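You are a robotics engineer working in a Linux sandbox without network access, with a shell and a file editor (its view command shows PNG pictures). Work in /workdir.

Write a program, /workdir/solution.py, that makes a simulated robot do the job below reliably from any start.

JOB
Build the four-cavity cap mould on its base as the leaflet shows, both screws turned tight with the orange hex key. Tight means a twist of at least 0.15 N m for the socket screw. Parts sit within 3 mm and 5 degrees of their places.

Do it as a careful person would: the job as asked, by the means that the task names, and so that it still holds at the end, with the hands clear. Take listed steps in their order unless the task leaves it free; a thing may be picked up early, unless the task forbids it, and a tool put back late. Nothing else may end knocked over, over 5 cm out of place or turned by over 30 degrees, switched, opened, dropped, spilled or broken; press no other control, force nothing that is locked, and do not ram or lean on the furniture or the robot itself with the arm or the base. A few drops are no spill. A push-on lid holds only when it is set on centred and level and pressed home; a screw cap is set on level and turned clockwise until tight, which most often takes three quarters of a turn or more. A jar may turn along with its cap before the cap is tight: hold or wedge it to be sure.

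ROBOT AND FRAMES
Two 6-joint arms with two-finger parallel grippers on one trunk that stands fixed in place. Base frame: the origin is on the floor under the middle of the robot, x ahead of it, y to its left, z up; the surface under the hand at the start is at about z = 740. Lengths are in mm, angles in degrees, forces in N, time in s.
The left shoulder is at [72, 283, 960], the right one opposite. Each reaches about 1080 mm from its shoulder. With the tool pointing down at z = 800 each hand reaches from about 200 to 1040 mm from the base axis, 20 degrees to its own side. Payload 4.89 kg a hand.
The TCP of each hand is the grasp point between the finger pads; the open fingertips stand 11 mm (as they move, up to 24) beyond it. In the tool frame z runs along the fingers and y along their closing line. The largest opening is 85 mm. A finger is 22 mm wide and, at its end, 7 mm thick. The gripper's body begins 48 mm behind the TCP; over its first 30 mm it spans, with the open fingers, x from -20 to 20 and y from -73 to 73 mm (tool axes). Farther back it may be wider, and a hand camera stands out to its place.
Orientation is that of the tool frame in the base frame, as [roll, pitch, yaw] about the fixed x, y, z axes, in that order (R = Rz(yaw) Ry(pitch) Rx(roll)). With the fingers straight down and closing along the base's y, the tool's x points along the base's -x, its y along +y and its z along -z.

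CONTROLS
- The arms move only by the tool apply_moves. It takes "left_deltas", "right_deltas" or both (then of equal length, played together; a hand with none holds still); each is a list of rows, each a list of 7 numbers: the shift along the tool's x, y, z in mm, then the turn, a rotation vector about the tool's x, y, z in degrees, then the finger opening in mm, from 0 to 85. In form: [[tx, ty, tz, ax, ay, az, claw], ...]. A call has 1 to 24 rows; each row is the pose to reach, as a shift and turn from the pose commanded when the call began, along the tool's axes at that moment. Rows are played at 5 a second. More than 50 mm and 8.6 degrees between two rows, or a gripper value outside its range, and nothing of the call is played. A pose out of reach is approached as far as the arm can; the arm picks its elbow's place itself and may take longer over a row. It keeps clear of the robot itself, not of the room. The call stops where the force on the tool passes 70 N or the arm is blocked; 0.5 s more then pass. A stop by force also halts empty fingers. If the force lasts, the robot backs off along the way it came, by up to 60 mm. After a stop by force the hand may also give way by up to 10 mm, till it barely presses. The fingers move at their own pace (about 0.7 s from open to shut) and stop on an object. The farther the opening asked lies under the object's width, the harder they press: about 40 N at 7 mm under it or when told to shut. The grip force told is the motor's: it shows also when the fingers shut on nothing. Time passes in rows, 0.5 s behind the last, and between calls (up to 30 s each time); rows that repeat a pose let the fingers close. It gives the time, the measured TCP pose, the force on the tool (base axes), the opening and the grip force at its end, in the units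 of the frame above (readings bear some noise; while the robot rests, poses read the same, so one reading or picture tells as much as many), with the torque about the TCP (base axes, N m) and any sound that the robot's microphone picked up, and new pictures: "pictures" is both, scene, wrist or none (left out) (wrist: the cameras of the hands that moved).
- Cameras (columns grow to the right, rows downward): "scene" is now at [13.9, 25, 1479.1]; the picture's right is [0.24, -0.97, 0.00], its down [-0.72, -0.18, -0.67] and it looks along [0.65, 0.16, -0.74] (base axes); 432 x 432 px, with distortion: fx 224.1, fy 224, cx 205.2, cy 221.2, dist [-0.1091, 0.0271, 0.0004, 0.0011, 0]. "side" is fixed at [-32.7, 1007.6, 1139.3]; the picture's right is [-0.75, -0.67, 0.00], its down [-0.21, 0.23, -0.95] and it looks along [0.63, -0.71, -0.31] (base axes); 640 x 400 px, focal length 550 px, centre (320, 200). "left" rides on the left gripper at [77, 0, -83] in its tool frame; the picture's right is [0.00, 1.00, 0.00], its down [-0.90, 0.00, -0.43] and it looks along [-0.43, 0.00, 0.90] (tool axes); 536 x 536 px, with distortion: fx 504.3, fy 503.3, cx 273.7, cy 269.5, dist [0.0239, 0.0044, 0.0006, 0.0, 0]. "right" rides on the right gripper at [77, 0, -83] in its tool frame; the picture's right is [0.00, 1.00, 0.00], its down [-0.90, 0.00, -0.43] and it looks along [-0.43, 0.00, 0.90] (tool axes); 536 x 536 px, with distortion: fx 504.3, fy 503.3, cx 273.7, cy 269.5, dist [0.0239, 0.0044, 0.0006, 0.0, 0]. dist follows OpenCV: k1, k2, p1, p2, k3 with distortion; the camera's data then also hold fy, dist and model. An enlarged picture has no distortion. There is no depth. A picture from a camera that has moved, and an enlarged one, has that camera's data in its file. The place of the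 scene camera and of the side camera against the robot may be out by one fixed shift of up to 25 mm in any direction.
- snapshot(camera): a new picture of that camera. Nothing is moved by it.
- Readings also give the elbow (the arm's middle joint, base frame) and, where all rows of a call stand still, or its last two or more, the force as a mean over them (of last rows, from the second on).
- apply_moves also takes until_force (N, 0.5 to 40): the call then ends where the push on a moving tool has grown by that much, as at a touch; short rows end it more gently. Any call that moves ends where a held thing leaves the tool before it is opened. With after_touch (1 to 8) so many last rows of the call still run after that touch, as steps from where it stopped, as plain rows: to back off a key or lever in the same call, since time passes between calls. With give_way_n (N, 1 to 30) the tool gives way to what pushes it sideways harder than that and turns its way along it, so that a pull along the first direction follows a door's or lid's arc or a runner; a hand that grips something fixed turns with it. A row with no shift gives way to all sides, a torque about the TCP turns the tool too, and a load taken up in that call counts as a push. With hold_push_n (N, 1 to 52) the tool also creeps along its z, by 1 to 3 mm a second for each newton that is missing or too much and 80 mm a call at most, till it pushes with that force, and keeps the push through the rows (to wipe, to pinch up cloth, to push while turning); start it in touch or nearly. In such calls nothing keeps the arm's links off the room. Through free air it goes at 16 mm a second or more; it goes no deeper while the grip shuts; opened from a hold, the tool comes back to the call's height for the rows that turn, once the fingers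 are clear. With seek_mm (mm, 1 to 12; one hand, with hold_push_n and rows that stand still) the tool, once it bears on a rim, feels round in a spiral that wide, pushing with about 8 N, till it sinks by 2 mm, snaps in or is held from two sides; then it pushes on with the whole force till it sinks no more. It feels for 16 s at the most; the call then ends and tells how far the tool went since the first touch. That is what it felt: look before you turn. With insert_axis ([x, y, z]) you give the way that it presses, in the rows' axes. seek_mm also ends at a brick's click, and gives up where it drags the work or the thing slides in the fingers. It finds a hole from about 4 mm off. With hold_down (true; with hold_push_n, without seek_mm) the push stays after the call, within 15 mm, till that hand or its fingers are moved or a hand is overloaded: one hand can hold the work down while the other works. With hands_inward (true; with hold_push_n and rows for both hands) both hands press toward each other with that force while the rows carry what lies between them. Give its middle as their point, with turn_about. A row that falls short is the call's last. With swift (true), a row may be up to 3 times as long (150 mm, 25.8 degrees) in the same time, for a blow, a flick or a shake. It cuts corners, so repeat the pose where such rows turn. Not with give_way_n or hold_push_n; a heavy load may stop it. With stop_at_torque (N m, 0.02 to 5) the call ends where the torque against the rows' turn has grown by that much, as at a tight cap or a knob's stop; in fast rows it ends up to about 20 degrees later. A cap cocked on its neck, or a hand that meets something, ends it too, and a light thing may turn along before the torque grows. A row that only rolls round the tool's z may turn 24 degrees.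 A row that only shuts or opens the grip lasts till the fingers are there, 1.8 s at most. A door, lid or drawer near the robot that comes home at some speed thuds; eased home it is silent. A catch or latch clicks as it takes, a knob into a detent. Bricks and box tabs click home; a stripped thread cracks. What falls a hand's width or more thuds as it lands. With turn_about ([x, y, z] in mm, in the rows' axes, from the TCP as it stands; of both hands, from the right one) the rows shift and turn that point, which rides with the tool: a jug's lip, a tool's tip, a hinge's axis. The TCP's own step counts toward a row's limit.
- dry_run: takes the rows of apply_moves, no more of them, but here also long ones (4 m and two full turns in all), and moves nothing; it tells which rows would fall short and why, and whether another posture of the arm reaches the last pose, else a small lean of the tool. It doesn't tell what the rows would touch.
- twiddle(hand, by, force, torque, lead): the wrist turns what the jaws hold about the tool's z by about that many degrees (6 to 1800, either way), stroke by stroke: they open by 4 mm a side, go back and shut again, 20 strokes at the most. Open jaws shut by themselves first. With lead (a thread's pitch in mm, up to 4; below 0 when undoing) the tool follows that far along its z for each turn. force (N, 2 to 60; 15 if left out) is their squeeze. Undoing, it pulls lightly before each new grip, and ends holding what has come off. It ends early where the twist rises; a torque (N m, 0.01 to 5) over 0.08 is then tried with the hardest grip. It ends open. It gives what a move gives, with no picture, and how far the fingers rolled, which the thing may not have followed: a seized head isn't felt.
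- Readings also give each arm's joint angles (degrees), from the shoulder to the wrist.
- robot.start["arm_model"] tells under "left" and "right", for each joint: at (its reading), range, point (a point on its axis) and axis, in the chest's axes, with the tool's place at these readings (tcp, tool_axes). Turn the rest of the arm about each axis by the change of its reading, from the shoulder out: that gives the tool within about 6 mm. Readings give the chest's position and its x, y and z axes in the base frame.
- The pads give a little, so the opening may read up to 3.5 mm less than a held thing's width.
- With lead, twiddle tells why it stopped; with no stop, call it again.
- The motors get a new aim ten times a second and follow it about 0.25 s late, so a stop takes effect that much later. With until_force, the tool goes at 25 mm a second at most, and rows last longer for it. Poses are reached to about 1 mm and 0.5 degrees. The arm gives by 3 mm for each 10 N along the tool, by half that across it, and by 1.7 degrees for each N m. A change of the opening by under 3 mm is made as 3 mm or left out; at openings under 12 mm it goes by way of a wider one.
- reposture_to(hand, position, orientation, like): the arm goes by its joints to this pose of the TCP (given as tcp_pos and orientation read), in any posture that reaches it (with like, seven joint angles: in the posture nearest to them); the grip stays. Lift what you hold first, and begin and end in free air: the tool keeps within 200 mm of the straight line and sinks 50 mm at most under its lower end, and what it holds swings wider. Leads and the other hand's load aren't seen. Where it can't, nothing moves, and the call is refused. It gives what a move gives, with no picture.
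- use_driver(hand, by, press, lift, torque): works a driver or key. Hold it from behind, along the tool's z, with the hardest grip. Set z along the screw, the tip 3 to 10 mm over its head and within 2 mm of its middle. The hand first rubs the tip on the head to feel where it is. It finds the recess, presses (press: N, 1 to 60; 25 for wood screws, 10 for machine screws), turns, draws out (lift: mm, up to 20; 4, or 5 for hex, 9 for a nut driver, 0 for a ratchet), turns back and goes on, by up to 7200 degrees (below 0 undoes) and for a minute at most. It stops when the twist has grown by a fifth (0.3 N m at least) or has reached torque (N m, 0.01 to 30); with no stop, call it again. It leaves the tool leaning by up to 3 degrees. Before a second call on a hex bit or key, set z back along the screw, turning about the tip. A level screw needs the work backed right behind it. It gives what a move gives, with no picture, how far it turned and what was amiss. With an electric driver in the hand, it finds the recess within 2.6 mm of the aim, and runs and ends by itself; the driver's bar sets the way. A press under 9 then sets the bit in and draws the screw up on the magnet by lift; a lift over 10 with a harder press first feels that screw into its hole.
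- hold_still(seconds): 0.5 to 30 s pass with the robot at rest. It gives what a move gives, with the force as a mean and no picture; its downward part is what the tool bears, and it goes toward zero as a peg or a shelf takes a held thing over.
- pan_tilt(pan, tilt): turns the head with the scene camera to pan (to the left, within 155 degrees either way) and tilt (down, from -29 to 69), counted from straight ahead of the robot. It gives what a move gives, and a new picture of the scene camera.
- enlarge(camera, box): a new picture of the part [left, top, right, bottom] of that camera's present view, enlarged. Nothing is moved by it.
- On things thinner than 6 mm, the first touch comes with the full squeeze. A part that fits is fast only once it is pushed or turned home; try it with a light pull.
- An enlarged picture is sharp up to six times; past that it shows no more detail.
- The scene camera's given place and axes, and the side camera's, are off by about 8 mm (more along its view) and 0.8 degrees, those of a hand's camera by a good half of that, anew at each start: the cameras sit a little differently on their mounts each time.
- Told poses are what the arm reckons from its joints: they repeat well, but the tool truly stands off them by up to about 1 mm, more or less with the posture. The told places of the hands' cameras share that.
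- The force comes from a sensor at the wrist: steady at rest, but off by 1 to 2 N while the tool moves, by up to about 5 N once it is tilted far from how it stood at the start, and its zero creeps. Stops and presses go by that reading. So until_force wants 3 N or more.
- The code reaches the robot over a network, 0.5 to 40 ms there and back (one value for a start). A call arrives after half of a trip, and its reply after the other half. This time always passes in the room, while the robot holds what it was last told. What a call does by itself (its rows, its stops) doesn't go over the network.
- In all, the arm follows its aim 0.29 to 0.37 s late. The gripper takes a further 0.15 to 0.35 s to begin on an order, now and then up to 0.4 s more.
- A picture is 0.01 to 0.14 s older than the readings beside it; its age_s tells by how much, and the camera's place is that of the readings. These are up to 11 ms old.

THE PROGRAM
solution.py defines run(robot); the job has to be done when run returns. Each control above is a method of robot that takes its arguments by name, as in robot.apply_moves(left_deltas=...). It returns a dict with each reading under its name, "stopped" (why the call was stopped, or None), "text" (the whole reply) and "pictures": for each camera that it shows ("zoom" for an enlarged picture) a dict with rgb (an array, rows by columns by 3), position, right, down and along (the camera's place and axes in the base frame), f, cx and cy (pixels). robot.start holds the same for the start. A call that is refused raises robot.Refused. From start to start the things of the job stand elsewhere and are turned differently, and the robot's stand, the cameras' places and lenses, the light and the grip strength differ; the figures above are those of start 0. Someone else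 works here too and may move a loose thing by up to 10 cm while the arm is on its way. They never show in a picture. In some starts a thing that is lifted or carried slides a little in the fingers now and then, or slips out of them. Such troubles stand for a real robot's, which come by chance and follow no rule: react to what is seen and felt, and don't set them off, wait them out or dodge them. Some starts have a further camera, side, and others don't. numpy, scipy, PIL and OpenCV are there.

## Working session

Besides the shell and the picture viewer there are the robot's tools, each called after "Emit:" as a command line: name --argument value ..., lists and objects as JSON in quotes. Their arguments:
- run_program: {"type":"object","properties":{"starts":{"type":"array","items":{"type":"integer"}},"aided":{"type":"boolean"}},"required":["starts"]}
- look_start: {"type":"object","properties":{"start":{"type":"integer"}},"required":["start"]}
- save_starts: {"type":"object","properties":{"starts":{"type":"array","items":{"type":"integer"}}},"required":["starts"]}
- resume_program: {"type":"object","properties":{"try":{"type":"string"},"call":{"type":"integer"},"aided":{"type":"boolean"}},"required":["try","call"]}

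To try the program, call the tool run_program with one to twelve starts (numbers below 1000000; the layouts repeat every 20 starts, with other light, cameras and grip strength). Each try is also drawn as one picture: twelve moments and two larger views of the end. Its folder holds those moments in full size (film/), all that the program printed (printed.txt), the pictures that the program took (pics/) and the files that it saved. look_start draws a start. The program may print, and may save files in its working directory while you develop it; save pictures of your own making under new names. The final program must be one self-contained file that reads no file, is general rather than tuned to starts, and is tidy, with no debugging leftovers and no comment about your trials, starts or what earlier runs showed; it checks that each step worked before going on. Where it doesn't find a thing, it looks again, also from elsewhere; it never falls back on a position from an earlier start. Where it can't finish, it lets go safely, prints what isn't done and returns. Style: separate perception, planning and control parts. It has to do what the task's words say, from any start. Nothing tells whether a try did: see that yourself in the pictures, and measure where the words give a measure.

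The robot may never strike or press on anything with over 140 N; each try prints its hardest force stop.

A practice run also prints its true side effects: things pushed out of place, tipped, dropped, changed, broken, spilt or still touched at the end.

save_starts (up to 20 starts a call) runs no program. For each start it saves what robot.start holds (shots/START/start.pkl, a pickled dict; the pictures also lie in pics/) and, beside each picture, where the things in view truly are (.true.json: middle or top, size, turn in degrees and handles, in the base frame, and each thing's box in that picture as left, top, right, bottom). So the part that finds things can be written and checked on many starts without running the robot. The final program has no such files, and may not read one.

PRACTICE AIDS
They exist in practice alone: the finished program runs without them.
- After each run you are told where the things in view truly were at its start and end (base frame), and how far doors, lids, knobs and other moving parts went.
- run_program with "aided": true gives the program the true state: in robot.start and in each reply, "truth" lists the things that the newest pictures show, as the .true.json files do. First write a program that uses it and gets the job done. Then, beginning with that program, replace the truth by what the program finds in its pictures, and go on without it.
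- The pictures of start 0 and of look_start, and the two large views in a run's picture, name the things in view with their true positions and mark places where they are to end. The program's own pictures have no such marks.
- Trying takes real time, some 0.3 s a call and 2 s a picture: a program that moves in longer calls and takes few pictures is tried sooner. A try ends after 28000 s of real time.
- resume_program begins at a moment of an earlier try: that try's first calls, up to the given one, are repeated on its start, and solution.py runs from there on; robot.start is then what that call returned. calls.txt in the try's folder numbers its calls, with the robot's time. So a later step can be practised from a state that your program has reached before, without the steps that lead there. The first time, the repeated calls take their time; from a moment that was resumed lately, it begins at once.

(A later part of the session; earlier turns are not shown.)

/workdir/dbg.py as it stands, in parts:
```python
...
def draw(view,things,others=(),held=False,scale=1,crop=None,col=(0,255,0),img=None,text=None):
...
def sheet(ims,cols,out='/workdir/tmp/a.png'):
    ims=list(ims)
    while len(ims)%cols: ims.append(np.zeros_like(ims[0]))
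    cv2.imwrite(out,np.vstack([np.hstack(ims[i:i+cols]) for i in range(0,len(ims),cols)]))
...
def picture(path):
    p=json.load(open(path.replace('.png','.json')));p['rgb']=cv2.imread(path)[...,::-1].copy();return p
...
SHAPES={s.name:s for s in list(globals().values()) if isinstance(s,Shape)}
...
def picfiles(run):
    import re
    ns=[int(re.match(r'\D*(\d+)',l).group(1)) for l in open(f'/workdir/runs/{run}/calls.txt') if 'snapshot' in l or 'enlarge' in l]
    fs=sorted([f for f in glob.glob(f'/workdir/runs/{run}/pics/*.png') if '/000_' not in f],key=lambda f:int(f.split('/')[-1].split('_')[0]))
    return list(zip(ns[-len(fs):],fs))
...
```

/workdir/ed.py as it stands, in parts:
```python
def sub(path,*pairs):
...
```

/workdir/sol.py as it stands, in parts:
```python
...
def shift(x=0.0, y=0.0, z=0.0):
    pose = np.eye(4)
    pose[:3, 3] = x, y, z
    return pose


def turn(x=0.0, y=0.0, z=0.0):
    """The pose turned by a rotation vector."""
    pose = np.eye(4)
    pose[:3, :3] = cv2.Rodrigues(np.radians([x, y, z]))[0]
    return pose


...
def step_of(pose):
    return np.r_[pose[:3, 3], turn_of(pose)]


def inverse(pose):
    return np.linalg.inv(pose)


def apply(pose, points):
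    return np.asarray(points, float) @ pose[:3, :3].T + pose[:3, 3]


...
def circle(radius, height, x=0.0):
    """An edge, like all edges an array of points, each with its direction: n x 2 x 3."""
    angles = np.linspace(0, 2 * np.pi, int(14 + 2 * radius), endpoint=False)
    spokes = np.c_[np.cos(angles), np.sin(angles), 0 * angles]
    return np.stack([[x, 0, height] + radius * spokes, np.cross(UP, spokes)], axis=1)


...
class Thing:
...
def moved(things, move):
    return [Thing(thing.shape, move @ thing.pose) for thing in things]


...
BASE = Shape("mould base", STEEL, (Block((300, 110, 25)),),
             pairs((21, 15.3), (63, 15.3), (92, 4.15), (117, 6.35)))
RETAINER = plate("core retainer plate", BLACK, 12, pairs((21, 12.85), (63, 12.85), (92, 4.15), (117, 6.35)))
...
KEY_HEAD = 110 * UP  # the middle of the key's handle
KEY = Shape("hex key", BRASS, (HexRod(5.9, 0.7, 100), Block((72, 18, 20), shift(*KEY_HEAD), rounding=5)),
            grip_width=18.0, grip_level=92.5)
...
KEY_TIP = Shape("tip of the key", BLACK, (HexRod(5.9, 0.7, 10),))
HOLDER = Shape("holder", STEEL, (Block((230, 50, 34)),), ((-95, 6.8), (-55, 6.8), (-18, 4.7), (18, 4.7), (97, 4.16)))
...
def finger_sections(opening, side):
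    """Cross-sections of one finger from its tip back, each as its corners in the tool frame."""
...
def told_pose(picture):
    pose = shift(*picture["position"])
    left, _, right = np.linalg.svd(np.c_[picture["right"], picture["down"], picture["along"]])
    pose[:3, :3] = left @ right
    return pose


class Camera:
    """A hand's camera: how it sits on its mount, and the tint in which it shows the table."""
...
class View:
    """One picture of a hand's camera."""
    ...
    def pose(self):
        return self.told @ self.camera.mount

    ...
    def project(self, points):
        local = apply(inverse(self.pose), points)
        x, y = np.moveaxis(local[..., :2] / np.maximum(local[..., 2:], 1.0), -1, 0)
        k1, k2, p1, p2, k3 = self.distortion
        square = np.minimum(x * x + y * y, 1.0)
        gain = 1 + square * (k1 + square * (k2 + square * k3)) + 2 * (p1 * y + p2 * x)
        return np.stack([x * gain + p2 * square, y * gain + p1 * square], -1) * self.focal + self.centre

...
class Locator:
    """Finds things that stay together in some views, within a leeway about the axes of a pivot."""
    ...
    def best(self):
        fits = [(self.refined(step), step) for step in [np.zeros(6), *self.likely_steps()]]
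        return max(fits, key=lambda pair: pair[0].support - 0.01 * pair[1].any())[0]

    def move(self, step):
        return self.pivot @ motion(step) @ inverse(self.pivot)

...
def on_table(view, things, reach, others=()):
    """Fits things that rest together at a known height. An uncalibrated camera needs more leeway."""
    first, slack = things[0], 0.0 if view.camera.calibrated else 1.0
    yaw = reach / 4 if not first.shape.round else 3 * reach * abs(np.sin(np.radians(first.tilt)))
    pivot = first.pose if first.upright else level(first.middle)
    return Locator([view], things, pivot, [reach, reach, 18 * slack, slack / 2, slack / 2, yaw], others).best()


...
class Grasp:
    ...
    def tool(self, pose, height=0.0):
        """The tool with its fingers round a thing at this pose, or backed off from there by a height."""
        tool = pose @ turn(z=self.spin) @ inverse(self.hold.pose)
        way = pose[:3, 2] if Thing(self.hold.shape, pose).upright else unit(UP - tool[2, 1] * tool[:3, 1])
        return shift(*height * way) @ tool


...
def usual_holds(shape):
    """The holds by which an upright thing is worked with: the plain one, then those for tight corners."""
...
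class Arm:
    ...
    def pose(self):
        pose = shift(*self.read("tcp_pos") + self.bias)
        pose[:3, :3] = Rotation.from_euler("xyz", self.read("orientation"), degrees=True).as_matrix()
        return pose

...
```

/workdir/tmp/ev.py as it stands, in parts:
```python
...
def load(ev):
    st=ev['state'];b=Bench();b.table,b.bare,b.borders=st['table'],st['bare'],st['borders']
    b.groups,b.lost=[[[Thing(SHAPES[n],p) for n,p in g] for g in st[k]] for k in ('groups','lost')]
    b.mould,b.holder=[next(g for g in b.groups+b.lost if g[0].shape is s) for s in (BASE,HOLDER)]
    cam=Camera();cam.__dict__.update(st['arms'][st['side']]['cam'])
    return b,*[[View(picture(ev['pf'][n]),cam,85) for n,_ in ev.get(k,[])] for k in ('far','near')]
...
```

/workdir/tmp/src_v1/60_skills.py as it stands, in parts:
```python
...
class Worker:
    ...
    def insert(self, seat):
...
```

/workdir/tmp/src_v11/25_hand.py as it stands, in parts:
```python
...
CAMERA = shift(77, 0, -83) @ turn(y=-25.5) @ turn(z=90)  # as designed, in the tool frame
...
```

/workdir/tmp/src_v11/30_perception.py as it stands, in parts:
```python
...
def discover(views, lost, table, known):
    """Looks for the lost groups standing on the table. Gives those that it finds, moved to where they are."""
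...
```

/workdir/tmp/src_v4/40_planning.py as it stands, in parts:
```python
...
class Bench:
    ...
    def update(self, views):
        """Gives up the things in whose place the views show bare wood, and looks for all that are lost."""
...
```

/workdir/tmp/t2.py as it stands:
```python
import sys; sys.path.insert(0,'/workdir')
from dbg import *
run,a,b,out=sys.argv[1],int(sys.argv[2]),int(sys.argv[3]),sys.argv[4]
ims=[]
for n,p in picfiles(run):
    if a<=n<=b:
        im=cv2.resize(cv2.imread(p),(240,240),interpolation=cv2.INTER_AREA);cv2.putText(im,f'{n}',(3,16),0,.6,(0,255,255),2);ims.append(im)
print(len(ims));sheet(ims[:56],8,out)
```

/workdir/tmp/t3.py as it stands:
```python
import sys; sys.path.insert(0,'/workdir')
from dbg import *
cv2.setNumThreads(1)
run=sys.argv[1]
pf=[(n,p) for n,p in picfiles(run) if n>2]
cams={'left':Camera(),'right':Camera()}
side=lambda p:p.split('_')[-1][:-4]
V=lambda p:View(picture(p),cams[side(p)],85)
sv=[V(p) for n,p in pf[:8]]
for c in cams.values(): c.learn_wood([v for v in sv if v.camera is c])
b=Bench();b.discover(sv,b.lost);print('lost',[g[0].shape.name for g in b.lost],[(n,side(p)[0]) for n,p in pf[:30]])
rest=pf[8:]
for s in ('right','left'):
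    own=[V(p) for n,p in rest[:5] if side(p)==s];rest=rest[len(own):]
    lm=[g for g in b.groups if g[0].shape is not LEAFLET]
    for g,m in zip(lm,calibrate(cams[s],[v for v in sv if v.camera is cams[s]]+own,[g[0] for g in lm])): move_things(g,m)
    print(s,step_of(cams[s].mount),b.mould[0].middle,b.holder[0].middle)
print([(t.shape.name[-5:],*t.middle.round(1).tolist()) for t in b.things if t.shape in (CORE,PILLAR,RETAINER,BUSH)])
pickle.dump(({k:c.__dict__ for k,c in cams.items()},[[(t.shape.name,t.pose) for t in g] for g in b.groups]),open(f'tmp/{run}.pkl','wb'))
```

```bash
cd /workdir && python3 - <<'E'
from ed import sub
sub('/workdir/tmp/t3.py',"rest=pf[8:]","rest=pf[8:]\nif b.lost:\n    sv+=[V(p) for n,p in pf[8:16]];b.discover(sv,b.lost);rest=pf[16:];print('lost',[g[0].shape.name for g in b.lost])")
E
timeout 200 python3 tmp/t3.py 049_start206 | cut -c1-400 | tail -4; grep -n "def calibrate" -A48 src/30_perception.py; sed -n 1,126p src/30_perception.py
```

```text
lost []
right [-0.56  6.77 -0.5  -0.22  0.07  0.01] [510.87 185.6  753.05] [ 650.57 -116.83  757.55]
left [ -4.05  -1.04 -18.05  -0.31   0.55  -0.4 ] [511.42 185.66 753.02] [ 651.26 -116.61  757.52]
[('plate', 365.8, 428.7, 746.5), ('illar', 635.8, -22.9, 784.0), ('illar', 642.3, -62.3, 784.0), (' bush', 407.4, 253.3, 756.7), (' bush', 625.0, 261.9, 756.7), ('core', 396.4, 16.0, 764.6), ('core', 319.8, 95.0, 764.6), ('core', 623.6, 97.6, 764.6), ('core', 377.5, 80.9, 764.6)]
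546:def calibrate(camera, views, things):
547-    """Finds how the camera sits on its mount, so that all views agree on where the things are.
548-
549-    Gives the move that brings each thing to its place; all share one rise, that of the table.
550-    """
551-    def moves(values):
552-        return [thing.pose @ level([x, y, values[6]], yaw) @ inverse(thing.pose)
553-                for thing, (x, y, yaw) in zip(things, values[7:].reshape(-1, 3))]
554-
555-    def misses(values):
556-        camera.mount, placed = motion(values[:6]), moves(values)
557-        return np.concatenate([values / spread] + [
558-            weights * ((view.project(apply(placed[index], points)) - targets) * normals).sum(1)
559-            for view, index, points, targets, normals, weights in matches])
560-
561-    spread = np.r_[[30.0] * 3, [3.0] * 3, 3.0, np.ravel([[60, 60, 0.01 if t.shape.round else 10] for t in things])]
562-    values = np.zeros(len(spread))
563-    for reach in (14.0, 2.0):
564-        matches = []
565-        placed = [Thing(thing.shape, move @ thing.pose) for thing, move in zip(things, moves(values))]
566-        for view, (index, thing) in product(views, enumerate(placed)):
567-            others = [other for other in placed if other is not thing]
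568-            fit = on_table(view, [thing], reach, others)
569-            if fit.count >= 40 and fit.support > 0.4:
570-                edges = visible_edges(view, moved([thing], fit.move), others)
571-                targets, normals, weights = match_edges(view, edges, 2.5)
572-                points = apply(things[index].pose @ inverse(fit.move @ thing.pose), edges[:, 0])
573-                matches.append((view, index, points, targets, normals, np.sqrt(weights * 50 / len(edges))))
574-        values = least_squares(misses, values, loss="soft_l1", f_scale=0.3, x_scale="jac", max_nfev=15).x
575-        camera.mount, camera.calibrated = motion(values[:6]), True
576-    return moves(values)
577-
578-
# ======================================================================================
# Perception
# ======================================================================================

# log(red / green) and log(blue / green) of each colour, less those of the table's wood.
TINTS = np.array([[0, 0], [-0.25, 0.41], [0.25, -0.55], [-1.05, 1.1], [1.5, 0.3]], np.float32)
FAINT_EDGE = 0.07  # the contrast at which an edge counts half


def sample(image, pixels, interpolation=cv2.INTER_LINEAR):
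    grid = np.clip(pixels, -1, 4096).astype(np.float32).reshape(len(pixels), -1, 2)
    values = cv2.remap(image, grid, None, interpolation, borderMode=cv2.BORDER_REPLICATE)
    return values.reshape(pixels.shape[:-1] + image.shape[2:])


def tones(rgb, blur, floor):
    """Brightness, redness and blueness of each pixel, on a log scale."""
    red, green, blue = cv2.split(np.log(cv2.GaussianBlur(rgb.astype(np.float32), (0, 0), blur) + floor))
    return cv2.merge([green, red - green, blue - green])


def told_pose(picture):
    pose = shift(*picture["position"])
    left, _, right = np.linalg.svd(np.c_[picture["right"], picture["down"], picture["along"]])
    pose[:3, :3] = left @ right
    return pose


class Camera:
    """A hand's camera: how it sits on its mount, and the tint in which it shows the table."""

    def __init__(self):
        self.mount, self.calibrated, self.wood = np.eye(4), False, None

    def learn_wood(self, views):
        tints = np.vstack([tones(view.rgb, 1.0, 6)[::4, ::4, 1:].reshape(-1, 2) for view in views])
        warmth = tints[:, 0] - tints[:, 1]
        self.wood = np.median(tints[(warmth > 0.35) & (warmth < 1.0)], axis=0)


class View:
    """One picture of a hand's camera."""

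    def __init__(self, picture, camera, opening):
        self.rgb, self.camera, self.opening = np.asarray(picture["rgb"], np.uint8), camera, opening
        self.told = told_pose(picture)
        self.tool = self.told @ inverse(CAMERA)
        self.focal = np.array([picture["f"], picture.get("fy", picture["f"])])
        self.centre = np.array([picture["cx"], picture["cy"]]) - 0.5
        self.distortion = picture.get("dist", np.zeros(5))
        self.size = np.array(self.rgb.shape[1::-1])
        self.heeded = np.ones(self.rgb.shape[:2], np.uint8)

    @property
    def pose(self):
        return self.told @ self.camera.mount

    @property
    def eye(self):
        return self.pose[:3, 3]

    def project(self, points):
        local = apply(inverse(self.pose), points)
        x, y = np.moveaxis(local[..., :2] / np.maximum(local[..., 2:], 1.0), -1, 0)
        k1, k2, p1, p2, k3 = self.distortion
        square = np.minimum(x * x + y * y, 1.0)
        gain = 1 + square * (k1 + square * (k2 + square * k3)) + 2 * (p1 * y + p2 * x)
        return np.stack([x * gain + p2 * square, y * gain + p1 * square], -1) * self.focal + self.centre

    def pixel_size(self, point):
        return max(apply(inverse(self.pose), point)[2], 50.0) / self.focal[0]

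    def frames(self, points):
        pixels = self.project(points)
        return ((pixels > 3) & (pixels < self.size - 4)).all(-1)

    def on_level(self, pixel, height):
        """The point at this height that a pixel shows."""
        ray = self.pose[:3, :3] @ np.r_[(pixel - self.centre) / self.focal, 1]
        return self.eye + ray * (self.eye[2] - height) / max(-ray[2], 0.4)

    @property
    def beside_fingers(self):
        mask = np.ones(self.rgb.shape[:2], np.uint8)
        margin = 3 if self.camera.calibrated else 40
        for side in (-1, 1):
            sections = self.project(apply(self.tool, finger_sections(self.opening, side)))
            for first, second in zip(sections, sections[1:]):
                hull = cv2.convexHull(np.vstack([first, second]).astype(np.int32))
                cv2.fillConvexPoly(mask, hull, 0)
                cv2.polylines(mask, [hull], True, 0, margin)
        return mask

    def shows(self, points):
        """Which points lie in the picture and not behind the fingers."""
        return self.frames(points) & (sample(self.beside_fingers, self.project(points), cv2.INTER_NEAREST) > 0)

    @cached_property
    def colours(self):
        tone = tones(self.rgb, 0.7, 6)
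        labels = length(tone[:, :, None, 1:] - self.camera.wood - TINTS).argmin(-1).astype(np.uint8)
        brightness = tone[..., 0]
        usual = np.median(brightness[labels == WOOD] if np.mean(labels == WOOD) > 0.05 else brightness)
        labels[(labels <= STEEL) & (brightness < usual - 0.95)] = BLACK
        return labels

    def colours_at(self, points):
        return sample(self.colours, self.project(points), cv2.INTER_NEAREST)


@lru_cache(maxsize=6)
def slopes(view, blur):
    """The picture's gradients, scaled so that a step reads as its contrast."""
    tone = tones(view.rgb, blur, 15) * np.float32([0.7, 1.2, 1.0])
    return [cv2.Sobel(tone, -1, dx, 1 - dx, scale=np.hypot(blur, 1.0) * 2.5 / 8) * view.heeded[..., None]
            for dx in (1, 0)]


def edge_contrast(view, pixels, normals, blur):
    """The squared contrast across and along an edge that is thought to run through these pixels."""
    by_x, by_y = (sample(image, pixels) for image in slopes(view, blur))
    nx, ny = normals[..., :1].astype(np.float32), normals[..., 1:].astype(np.float32)
    return ((by_x * nx + by_y * ny) ** 2).sum(-1), ((by_x * ny - by_y * nx) ** 2).sum(-1)


def edge_likeness(across, along):
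```

```bash
cd /workdir && cat > tmp/t4.py <<'E'
import sys; sys.path.insert(0,'/workdir')
from dbg import *
cv2.setNumThreads(1)
run=sys.argv[1];ns=eval(sys.argv[2])
cam=Camera();cam.__dict__.update(pickle.load(open(f'tmp/{run}.pkl','rb'))[0]['left'])
pf=dict(picfiles(run));held=usual_holds(KEY)[0];print('usual',step_of(turn(y=180)@held.pose),held.pose[:3,3]);ims=[]
for n in ns:
    if n is None: held=usual_holds(KEY)[0];continue
    v=View(picture(pf[n]),cam,17);pivot=v.tool@shift(*held.pose[:3,3])
    if pf[n].endswith('zoom.png'):
        tip=Thing(KEY_TIP,v.tool@held.pose)
        near,far=[Locator([v],[tip],pivot,[*r,0,0,0,0],held=True).best() for r in ((3,3),(15,5))]
        fit=far if far.support>near.support+.08 else near
        held.pose=inverse(v.tool)@fit.move@tip.pose
        print(n,'tip %.2f %.2f'%(near.support,far.support),held.pose[:3,3])
        ims.append(cv2.resize(draw(v,moved([tip],fit.move),held=True,text=str(n)),(400,400)))
    else:
        fit=Locator([v],moved([held],v.tool),pivot,[0,0,0,1,10,1],held=True).best()
        held.pose=inverse(v.tool)@fit.move@v.tool@held.pose
        print(n,'   lean %.2f'%fit.support,step_of(turn(y=180)@held.pose)[3:],'head',apply(held.pose,KEY_HEAD))
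        ims.append(cv2.resize(draw(v,moved([held],v.tool),held=True,text=str(n)),(400,400)))
sheet(ims[:10],5,sys.argv[3])
E
(python3 tmp/t4.py 049_start194 "[431,435,444,453,457,466,467]" tmp/a.png > tmp/o194.txt 2>&1 &); python3 tmp/t4.py 049_start206 "[317,321,330,334,343,356,369,382,395,408,421,551,564,577,586,590,None,660,664,673,686,699,711,715,762,766,813]" tmp/b.png; cat tmp/o194.txt; python3 tmp/t2.py 049_start206 1044 1290 tmp/c.png; awk '$1>=321 && $1<=347 || $1>=715 && $1<=761 || $1>=1050 && $1<=1125 {printf "%s:%s%s ",$1,$2,substr($4,1,1)}' runs/049_start206/calls.txt
```

```text
usual [ -13.09    0.   -117.61    0.      8.      0.  ] [ 13.09   0.   117.61]
317 tip 0.87 0.87 [ 14.38   0.54 117.61]
321    lean 0.80 [ 0.34  6.9  -0.14] head [ 1.16 -0.12  8.4 ]
330 tip 0.83 0.83 [ 15.06  -0.03 117.61]
334    lean 0.80 [ 0.03  7.25 -0.14] head [ 1.17 -0.11  8.49]
343 tip 0.88 0.88 [ 15.26  -0.15 117.61]
356 tip 0.90 0.90 [ 15.83   0.25 117.61]
369 tip 0.86 0.86 [ 16.05  -0.49 117.61]
382 tip 0.85 0.85 [ 16.92  -0.35 117.61]
395 tip 0.89 0.89 [ 17.04   0.39 117.61]
408 tip 0.87 0.87 [ 17.15   0.45 117.61]
421 tip 0.89 0.89 [ 17.26   0.52 117.61]
551 tip 0.96 0.96 [ 21.05   0.75 117.61]
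564 tip 0.96 0.96 [ 22.06  -0.47 117.61]
577 tip 0.96 0.96 [ 23.08  -0.5  117.61]
586 tip 0.94 0.94 [ 23.14  -0.37 117.61]
590    lean 0.80 [-0.39 11.87  0.51] head [0.51 0.47 9.96]
660 tip 0.96 0.96 [ 15.45   1.03 117.61]
664    lean 0.88 [ 0.61  7.55 -0.14] head [ 0.99 -0.15  8.57]
673 tip 0.95 0.95 [ 16.93  -0.35 117.61]
686 tip 0.95 0.95 [ 16.8   -0.39 117.61]
699 tip 0.95 0.94 [ 16.76  -0.19 117.61]
711 tip 0.94 0.94 [ 19.58   0.69 117.61]
715    lean 0.83 [ 0.39 10.03 -0.15] head [ 0.42 -0.08  9.29]
762 tip 0.90 0.90 [ 17.92  -0.57 117.61]
766    lean 0.74 [-0.32 12.8   0.45] head [-6.44  0.15 10.34]
813 tip 0.77 0.78 [ 14.07  -2.08 117.61]
usual [ -13.09    0.   -117.61    0.      8.      0.  ] [ 13.09   0.   117.61]
431 tip 0.68 0.68 [ 11.74  -0.44 117.61]
435    lean 0.73 [-0.16  7.62  0.16] head [-2.84 -0.12  8.58]
444 tip 0.65 0.65 [ 11.84  -0.31 117.61]
453 tip 0.64 0.64 [ 11.97  -0.15 117.61]
457    lean 0.74 [-0.03  7.67 -0.08] head [-2.71 -0.1   8.59]
466 tip 0.56 0.56 [ 12.01   0.01 117.61]
467    lean 0.59 [-0.52  4.9  -0.1 ] head [2.61 1.   8.01]
43
321:578.8s 322:582.9a 323:584.5a 324:589.0a 325:593.6a 326:594.7a 327:595.8a 328:600.8a 329:605.5a 330:605.5e 331:606.8a 332:610.5a 333:611.9a 334:611.9s 335:616.8a 336:618.4a 337:622.9a 338:627.5a 339:628.6a 340:629.7a 341:634.6a 342:639.4a 343:639.4e 344:640.7a 345:644.5a 346:645.8a 347:645.8s 715:1529.1s 716:1534.7a 717:1535.8a 718:1536.9a 719:1538.1a 720:1540.1a 721:1541.5a 722:1542.7a 723:1543.8a 724:1544.9a 725:1546.9a 726:1548.4a 727:1549.5a 728:1550.6a 729:1551.8a 730:1553.8a 731:1555.3a 732:1556.4a 733:1557.5a 734:1558.7a 735:1560.7a 736:1562.2a 737:1563.3a 738:1564.5a 739:1565.6a 740:1567.6a 741:1569.1a 742:1570.2a 743:1571.3a 744:1572.5a 745:1574.5a 746:1575.9a 747:1577.1a 748:1578.2a 749:1579.3a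 750:1581.3a 751:1582.8a 752:1600.1a 753:1601.5a 754:1618.8a 755:1620.0a 756:1637.3a 757:1638.7a 758:1640.0a 759:1640.0d 760:1641.8a 761:1641.8s 1050:2220.6d 1051:2223.2a 1052:2223.2s 1053:2223.8e 1054:2225.2a 1055:2226.4a 1056:2227.5a 1057:2228.6a 1058:2230.9a 1059:2232.2a 1060:2233.3a 1061:2234.5a 1062:2235.6a 1063:2237.8a 1064:2239.1a 1065:2240.3a 1066:2241.4a 1067:2242.5a 1068:2244.7a 1069:2246.0a 1070:2247.2a 1071:2248.3a 1072:2249.4a 1073:2251.7a 1074:2253.0a 1075:2254.2a 1076:2255.3a 1077:2256.4a 1078:2258.5a 1079:2259.8a 1080:2260.9a 1081:2262.1a 1082:2263.2a 1083:2265.5a 1084:2266.7a 1085:2267.9a 1086:2269.0a 1087:2270.1a 1088:2272.3a 1089:2273.6a 1090:2291.0a 1091:2292.2a 1092:2293.7a 1093:2295.0a 1094:2312.3a 1095:2313.7a 1096:2331.0a 1097:2332.2a 1098:2333.6a 1099:2335.3a 1100:2336.6a 1101:2341.1a 1102:2342.7a 1103:2344.2a 1104:2344.2d 1105:2347.0a 1106:2348.7a 1107:2348.7s 1108:2348.8d 1109:2352.3a 1110:2352.3s 1111:2352.4d 1112:2355.9a 1113:2355.9s 1114:2356.0d 1115:2359.5a 1116:2359.5s 1117:2365.2d 1118:2370.1a 1119:2372.4a 1120:2372.5d 1121:2377.4a 1122:2380.7a 1123:2380.8s 1124:2380.8d 1125:2384.3a 
```

View /workdir/tmp/c.png

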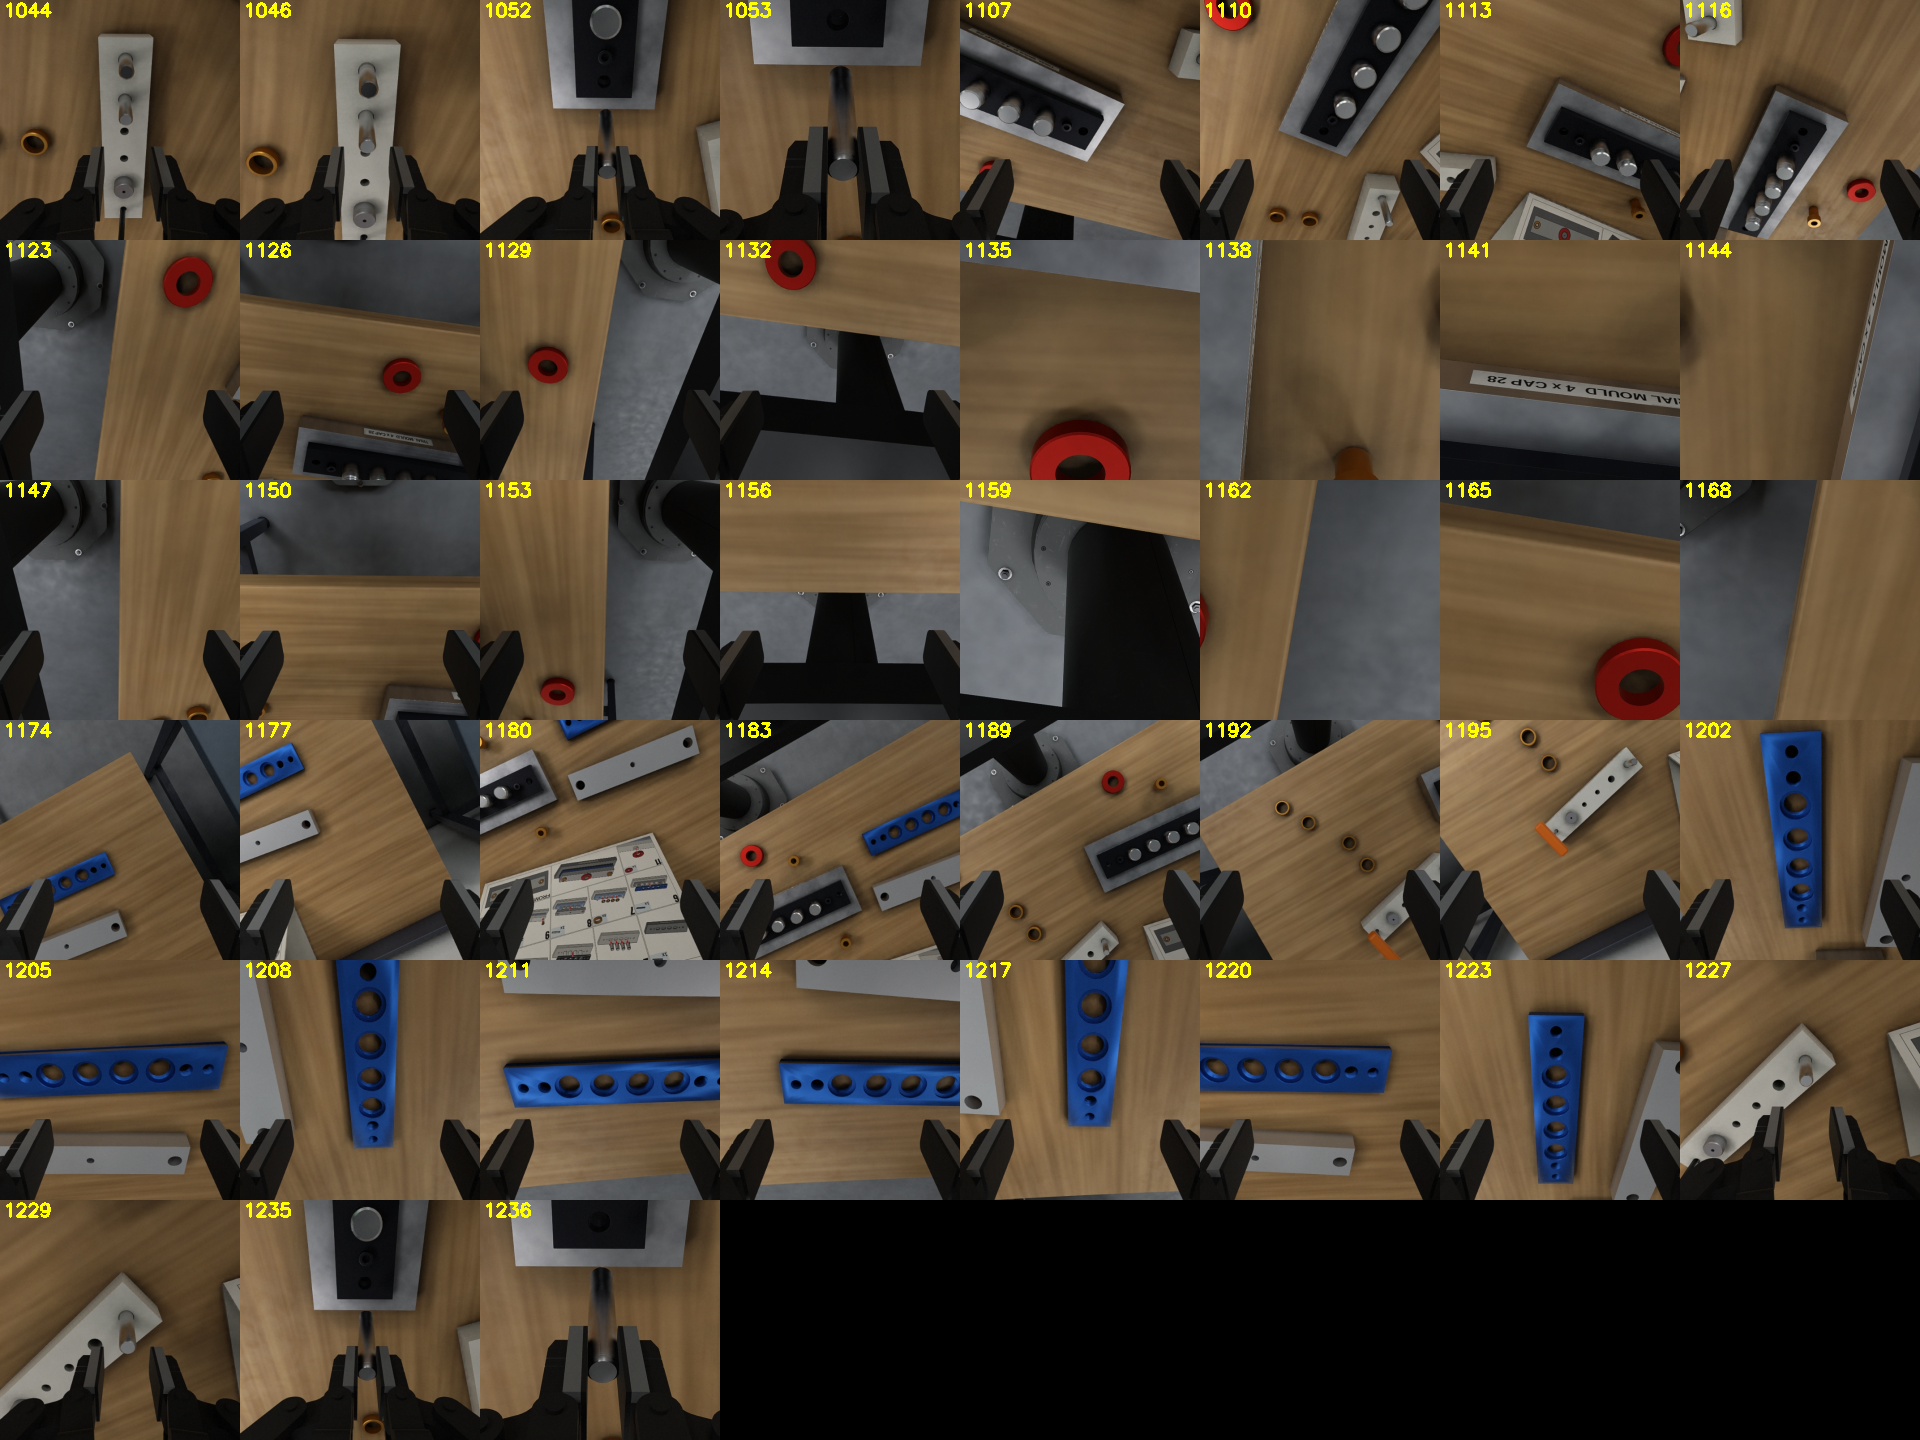

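```bash
cd /workdir && cat > tmp/t5.py <<'E'
import sys; sys.path.insert(0,'/workdir')
from dbg import *
run='049_start206'
C,G=pickle.load(open(f'tmp/{run}.pkl','rb'))
cam=Camera();cam.__dict__.update(C['left'])
G=[[Thing(SHAPES[a],p) for a,p in g] for g in G]
base=next(g for g in G if g[0].shape is BASE);hol=next(g for g in G if g[0].shape is HOLDER)
ret=Thing(RETAINER,base[0].pose@shift(z=25))
pf=dict(picfiles(run));ims=[]
print('base',base[0].pose[:3,3],'holder',hol[0].pose[:3,3])
for n,op,g in [(21,85,base),(24,85,base),(27,85,base),(30,85,base),(85,85,base),(88,85,base),(91,85,base),(94,85,base),(97,85,base),(108,24,base),(307,34,hol),(309,34,hol),(315,17,base),(321,17,base),(549,17,base),(585,17,hol),(590,17,hol),(1044,28,hol),(1046,28,hol),(1052,11,base),(1053,11,base)]:
    v=View(picture(pf[n]),cam,op)
    oth=[ret] if n>200 and g is base else g[1:]
    f=on_table(v,g[:1],6,oth)
    f3=Locator([v],moved(g[:1],f.move),f.move@g[0].pose,[6,6,8,0,0,1],oth).best()
    t=moved(g[:1],f.move)[0];t3=moved([t],f3.move)[0]
    print(n,'%.2f/%d'%(f.support,f.count),(t.pose-g[0].pose)[:3,3],' free z %.2f'%f3.support,(t3.pose-g[0].pose)[:3,3],'tool',v.tool[:3,3],'x',v.tool[:2,0])
    if n in(97,309,321,1046,1052,1053):
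        im=draw(v,[t],oth,text=str(n),scale=1.2)
        for s in(-1,1):
            for p in v.project(apply(v.tool,finger_sections(op,s))).reshape(-1,2): cv2.circle(im,tuple(((p+.5)*1.2).astype(int).tolist()),2,(255,0,255),-1)
        ims.append(cv2.resize(im,(643,643)))
sheet(ims,3)
E
python3 tmp/t5.py; cat runs/049_start206/pics/$(ls runs/049_start206/pics | grep left.json | head -1) | tr -d ' \n'; echo;  cat runs/049_start194/pics/$(ls runs/049_start194/pics | grep left.json | head -1) | tr -d ' \n'
```

```text
base [511.42 185.66 740.52] holder [ 651.26 -116.61  740.52]
21 0.00/0 [0. 0. 0.]  free z 0.00 [0. 0. 0.] tool [ 387.05  620.34 1147.35] x [-0.91  0.  ]
24 0.66/38 [-0.31 -0.72 -0.  ]  free z 0.65 [-0.01 -1.86 -2.28] tool [ 556.77  599.21 1143.61] x [-0.98  0.  ]
27 0.92/486 [-0.1  -0.08  0.  ]  free z 0.91 [-0.13  0.12  1.29] tool [ 558.36  260.59 1143.86] x [-0.98  0.  ]
30 0.88/441 [-0.    0.28  0.  ]  free z 0.88 [-0.09  0.29  0.22] tool [ 358.88  260.1  1146.86] x [-0.91  0.  ]
85 0.88/360 [-0.04 -0.13 -0.  ]  free z 0.88 [-0.04 -0.14 -0.1 ] tool [495.09 210.64 847.31] x [ 0.5  -0.78]
88 0.89/370 [-0.   -0.22 -0.  ]  free z 0.89 [ 0.04 -0.15 -0.2 ] tool [509.08 183.74 853.74] x [-0.58 -0.82]
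91 0.85/319 [0.17 0.27 0.  ]  free z 0.85 [0.17 0.28 0.02] tool [538.7  179.86 849.16] x [-0.91  0.2 ]
94 0.88/376 [-0.16  0.    0.  ]  free z 0.88 [-0.16  0.    0.  ] tool [509.47 187.13 854.72] x [-0.19  0.98]
97 0.87/326 [ 0.08  0.13 -0.  ]  free z 0.88 [ 0.07  0.14 -0.06] tool [484.62 169.65 848.77] x [0.78 0.5 ]
108 0.66/221 [ 0.05  0.16 -0.  ]  free z 0.65 [ 0.04  0.16 -0.04] tool [502.09  99.99 849.29] x [0.1 1. ]
307 0.92/187 [ 0.26 -0.68  0.  ]  free z 0.92 [ 0.1  -0.74  0.49] tool [ 667.1  -213.05  956.91] x [-0.98 -0.16]
309 0.92/157 [ 0.15 -0.46  0.  ]  free z 0.90 [-0.02 -0.54  0.44] tool [ 667.84 -213.63  898.01] x [-0.98 -0.16]
315 0.79/292 [0.29 0.08 0.  ]  free z 0.79 [0.39 0.01 0.37] tool [556.21  75.49 954.59] x [ 0.6  -0.78]
321 0.85/286 [0.29 0.39 0.  ]  free z 0.85 [0.35 0.35 0.2 ] tool [543.93  91.61 924.09] x [ 0.6  -0.79]
549 0.95/104 [0.1  0.29 0.  ]  free z 0.95 [0.13 0.25 0.08] tool [489.82 272.22 953.8 ] x [ 0.85 -0.51]
585 0.89/311 [ 0.1  -0.41  0.  ]  free z 0.90 [-0.01 -0.45  0.31] tool [ 636.62 -120.7   952.32] x [-0.97 -0.16]
590 0.89/311 [ 0.25 -0.42  0.  ]  free z 0.90 [ 0.17 -0.47  0.27] tool [ 657.08 -117.55  931.9 ] x [-0.97 -0.17]
1044 0.36/237 [5.39 1.71 0.  ]  free z 0.87 [9.6  2.6  0.43] tool [648.48 -64.96 892.7 ] x [-0.24  0.97]
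1046 0.39/200 [6.07 1.78 0.  ]  free z 0.88 [ 9.65  2.54 -0.1 ] tool [647.97 -64.21 852.65] x [-0.24  0.97]
1052 0.97/82 [-0.14  0.15  0.  ]  free z 0.97 [-0.14  0.3   0.35] tool [498.61  46.18 892.89] x [0.09 1.  ]
1053 0.98/51 [-0.06  0.19 -0.  ]  free z 0.98 [-0.08  0.15 -0.1 ] tool [498.72  45.96 892.91] x [0.09 1.  ]
{"position":[440.0,343.5,1076.9],"right":[0.0031,1.0,0.0001],"down":[0.903,-0.0028,0.4297],"along":[0.4297,-0.0012,-0.903],"f":504.3,"cx":273.7,"cy":269.5,"fy":503.3,"dist":[0.0239,0.0044,0.0006,0.0,0],"model":"radial","age_s":0.018}
{"position":[425.1,248.8,1148.5],"right":[-0.0015,1.0,-0.0004],"down":[0.9031,0.0015,0.4295],"along":[0.4295,0.0003,-0.9031],"f":504.3,"cx":273.7,"cy":269.5,"fy":503.3,"dist":[0.0239,0.0044,0.0006,0.0,0],"model":"radial","age_s":0.034}
```

View /workdir/tmp/a.png

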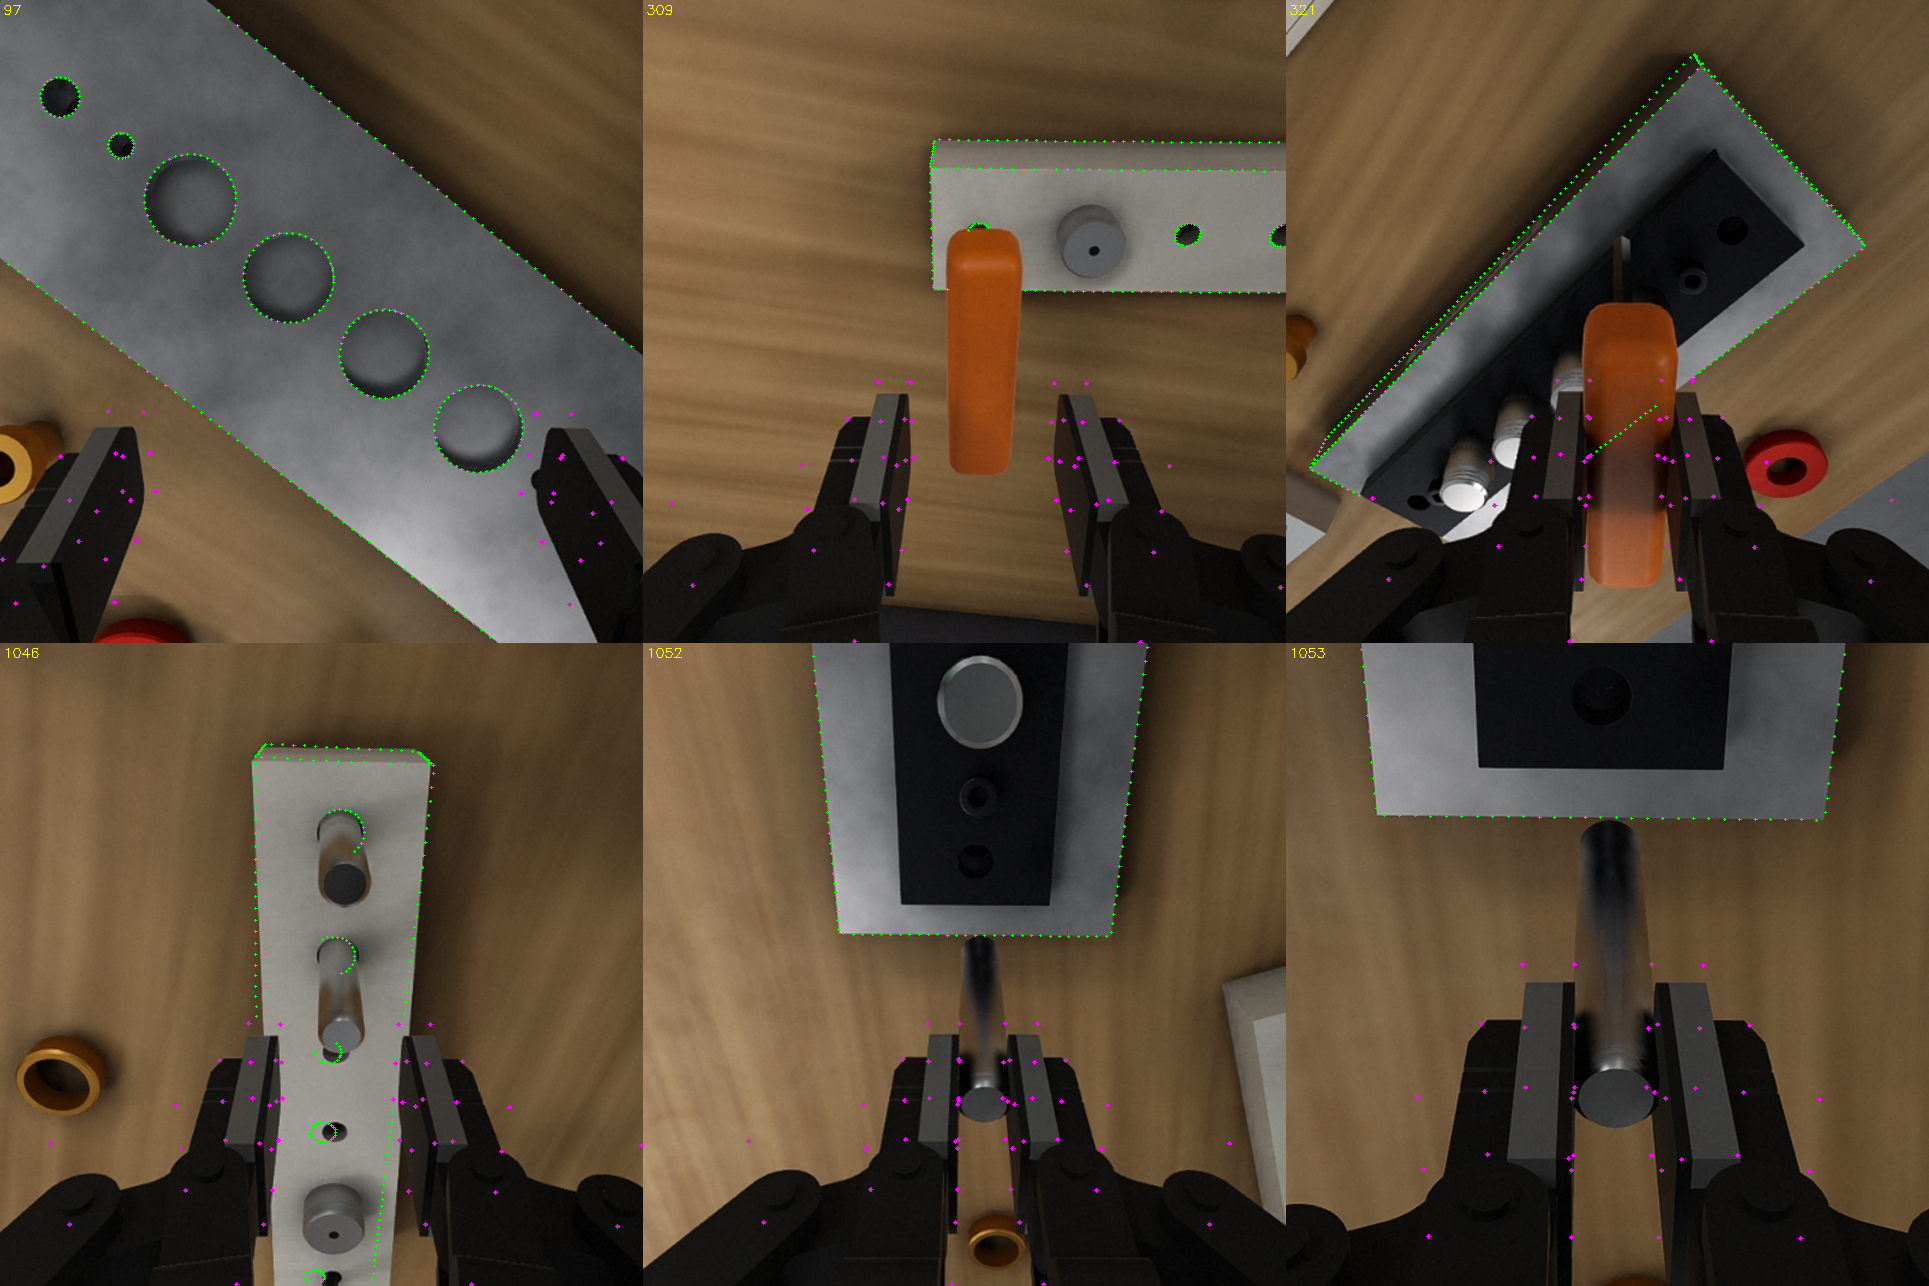

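Emit:
save_starts --starts '[206,194,186,189]'

```text
shots/206: start.pkl, pics/000_scene.true.json, pics/000_right.true.json, pics/000_left.true.json, pics/000_side.true.json
shots/194: start.pkl, pics/000_scene.true.json, pics/000_right.true.json, pics/000_left.true.json, pics/000_side.true.json
shots/186: start.pkl, pics/000_scene.true.json, pics/000_right.true.json, pics/000_left.true.json, pics/000_side.true.json
shots/189: start.pkl, pics/000_scene.true.json, pics/000_right.true.json, pics/000_left.true.json, pics/000_side.true.json
```

```bash
cd /workdir && cat src/25_hand.py; grep -n "CAMERA\|bias" src/*.py | cut -c1-170; cat > tmp/t6.py <<'E'
import sys; sys.path.insert(0,'/workdir')
from dbg import *
for f in sorted(glob.glob('shots/*/start.pkl'),key=lambda f:int(f.split('/')[1])):
    s=pickle.load(open(f,'rb'));o=[]
    for side in('left','right'):
        pose=shift(*s[side+'_tcp_pos']);pose[:3,:3]=Rotation.from_euler('xyz',s[side+'_orientation'],degrees=True).as_matrix()
        o.append(step_of(inverse(pose)@told_pose(s['pictures'][side])@inverse(CAMERA)))
    print(f.split('/')[1],*o)
E
python3 tmp/t6.py
```

```text
# ======================================================================================
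# The hand
# ======================================================================================

WIDE_OPEN = 85.0
FINGER_EDGE = 0.19  # how far the edge of a fingertip dips for each degree that the hand leans
HAND_BODY = [[80, 0, -98, 28], [25, 0, -93, 20], [-25, 0, -93, 20], [-45, 0, -108, 26],  # balls: x, y, z, radius
             [0, -10, -110, 38], [0, 10, -110, 38], [0, 0, -150, 45], [0, 0, -195, 42], [0, 0, -242, 42]]
PALM = Block((40, 80, 100), shift(z=-98))
CAMERA = shift(77, 0, -83) @ turn(y=-25.5) @ turn(z=90)  # as designed, in the tool frame


def fingertips(opening):
    """How far the fingertips stand beyond the TCP."""
    return np.interp(opening, [25, 40, 56, 70, 85], [24.5, 22.6, 20, 17, 11])


def finger_sections(opening, side):
    """Cross-sections of one finger from its tip back, each as its corners in the tool frame."""
    tip, inner = fingertips(opening), opening / 2
    sections = [(tip, 11, inner + 7.5), (tip - 15, 11, inner + 12), (tip - 30, 11, inner + 18),
                (tip - 48, 18, inner + 33), (-50, 20, 72), (-78, 20, 72)]
    return np.array([[[x, side * y, z] for x in (-half, 0, half) for y in (inner, outer)]
                     for z, half, outer in sections])


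src/25_hand.py:10:CAMERA = shift(77, 0, -83) @ turn(y=-25.5) @ turn(z=90)  # as designed, in the tool frame
src/30_perception.py:47:        self.tool = self.told @ inverse(CAMERA)
src/40_planning.py:253:    return shift(*np.subtract(target, apply(tool @ CAMERA, [0, 0, distance]))) @ tool
src/40_planning.py:290:        tools.append(shift(*target - apply(above @ CAMERA, depth * np.array([aside, row, 1]))) @ above)
src/40_planning.py:310:    ray = spot[:3, :3] @ apply(inverse(hold), CAMERA[:3, 3])
src/40_planning.py:526:                    eye = apply(tool, CAMERA[:3, 3])
src/50_control.py:13:        self.bias, self.looks = np.zeros(3), 0  # how the readings stand off the poses told with pictures
src/50_control.py:22:        pose = shift(*self.read("tcp_pos") + self.bias)
src/50_control.py:100:        self.bias = self.bias + (view.tool - self.pose)[:3, 3] / self.looks
src/60_skills.py:518:        ray = (held.pose - CAMERA @ self.arm.camera.mount)[:3, 3]
0 [-0.48 -0.36 -0.27 -0.03 -0.12 -0.01] [-0.87  0.68  0.75 -0.04 -0.11  0.05]
1 [ 0.11 -0.55 -0.09 -0.05  0.01  0.02] [-1.14 -0.02  1.05 -0.06  0.04  0.01]
2 [-0.16  0.22 -0.15  0.1  -0.11  0.05] [ 0.92  0.01  0.72  0.06 -0.06 -0.01]
3 [-0.01  0.5  -0.21  0.   -0.01 -0.08] [ 0.44  0.25  0.54 -0.02  0.03 -0.09]
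4 [ 0.48 -0.22 -0.33 -0.02  0.03  0.12] [ 0.03 -0.84  1.13 -0.09  0.02  0.05]
5 [-0.67  0.69 -0.37 -0.11  0.02 -0.02] [ 0.05  1.44  1.04 -0.15  0.03 -0.02]
6 [-0.27 -0.49 -0.28  0.05  0.09  0.04] [-0.87 -0.06  0.91  0.01  0.06 -0.04]
7 [ 0.    0.39 -0.49 -0.03 -0.14  0.04] [ 0.55 -0.64  0.76 -0.05 -0.11  0.01]
8 [ 0.44  0.04 -0.36  0.16  0.03  0.02] [ 0.62 -0.72  1.02  0.14  0.04  0.01]
9 [ 0.1   0.08 -0.41  0.06 -0.03 -0.07] [ 0.4  -0.99  0.91  0.09 -0.07 -0.03]
10 [-0.57 -0.29 -0.28  0.11 -0.01  0.02] [-0.81  0.51  0.79  0.09 -0.01  0.04]
11 [ 0.02  0.16  0.12 -0.01  0.01  0.11] [ 0.42 -0.38  0.72  0.04  0.01  0.09]
12 [ 3.57  0.31  1.97 -0.07 -0.02  0.1 ] [ 0.53  0.59  0.93 -0.08  0.02  0.02]
13 [-0.47  0.24 -0.07 -0.02  0.02 -0.08] [ 0.39  0.69  0.69 -0.04  0.06 -0.1 ]
14 [-0.04  0.26 -0.25 -0.05  0.04  0.  ] [ 0.61  0.02  0.51 -0.05  0.04 -0.04]
15 [-0.53  0.61 -0.23 -0.02  0.05 -0.14] [ 0.25  0.85  0.86 -0.02 -0.03 -0.09]
16 [-0.33 -0.39 -0.02  0.03 -0.09  0.06] [-0.98  0.05  0.73  0.04 -0.12 -0.  ]
17 [-0.58 -0.14 -0.27 -0.07 -0.02 -0.05] [-1.05  0.72  1.06 -0.03 -0.01 -0.05]
18 [ 0.08  0.34 -0.02  0.02 -0.01  0.05] [ 0.38 -0.74  0.88 -0.03 -0.01 -0.04]
19 [-0.15 -0.47 -0.14 -0.06 -0.03 -0.1 ] [-0.52 -0.02  1.08 -0.06 -0.01  0.  ]
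186 [-0.43  0.43 -0.23  0.02 -0.02 -0.05] [ 0.68  0.76  0.69  0.04  0.02 -0.05]
189 [-0.47 -0.62 -0.07  0.05  0.02 -0.05] [-1.06  0.16  1.24  0.04 -0.04 -0.01]
194 [ 0.59  0.28 -0.01  0.02  0.06 -0.09] [ 0.31 -1.1   1.2   0.01  0.05 -0.09]
206 [-3.32  0.17  6.17 -0.01  0.05  0.18] [1.63 0.47 1.33 0.03 0.05 0.17]
```

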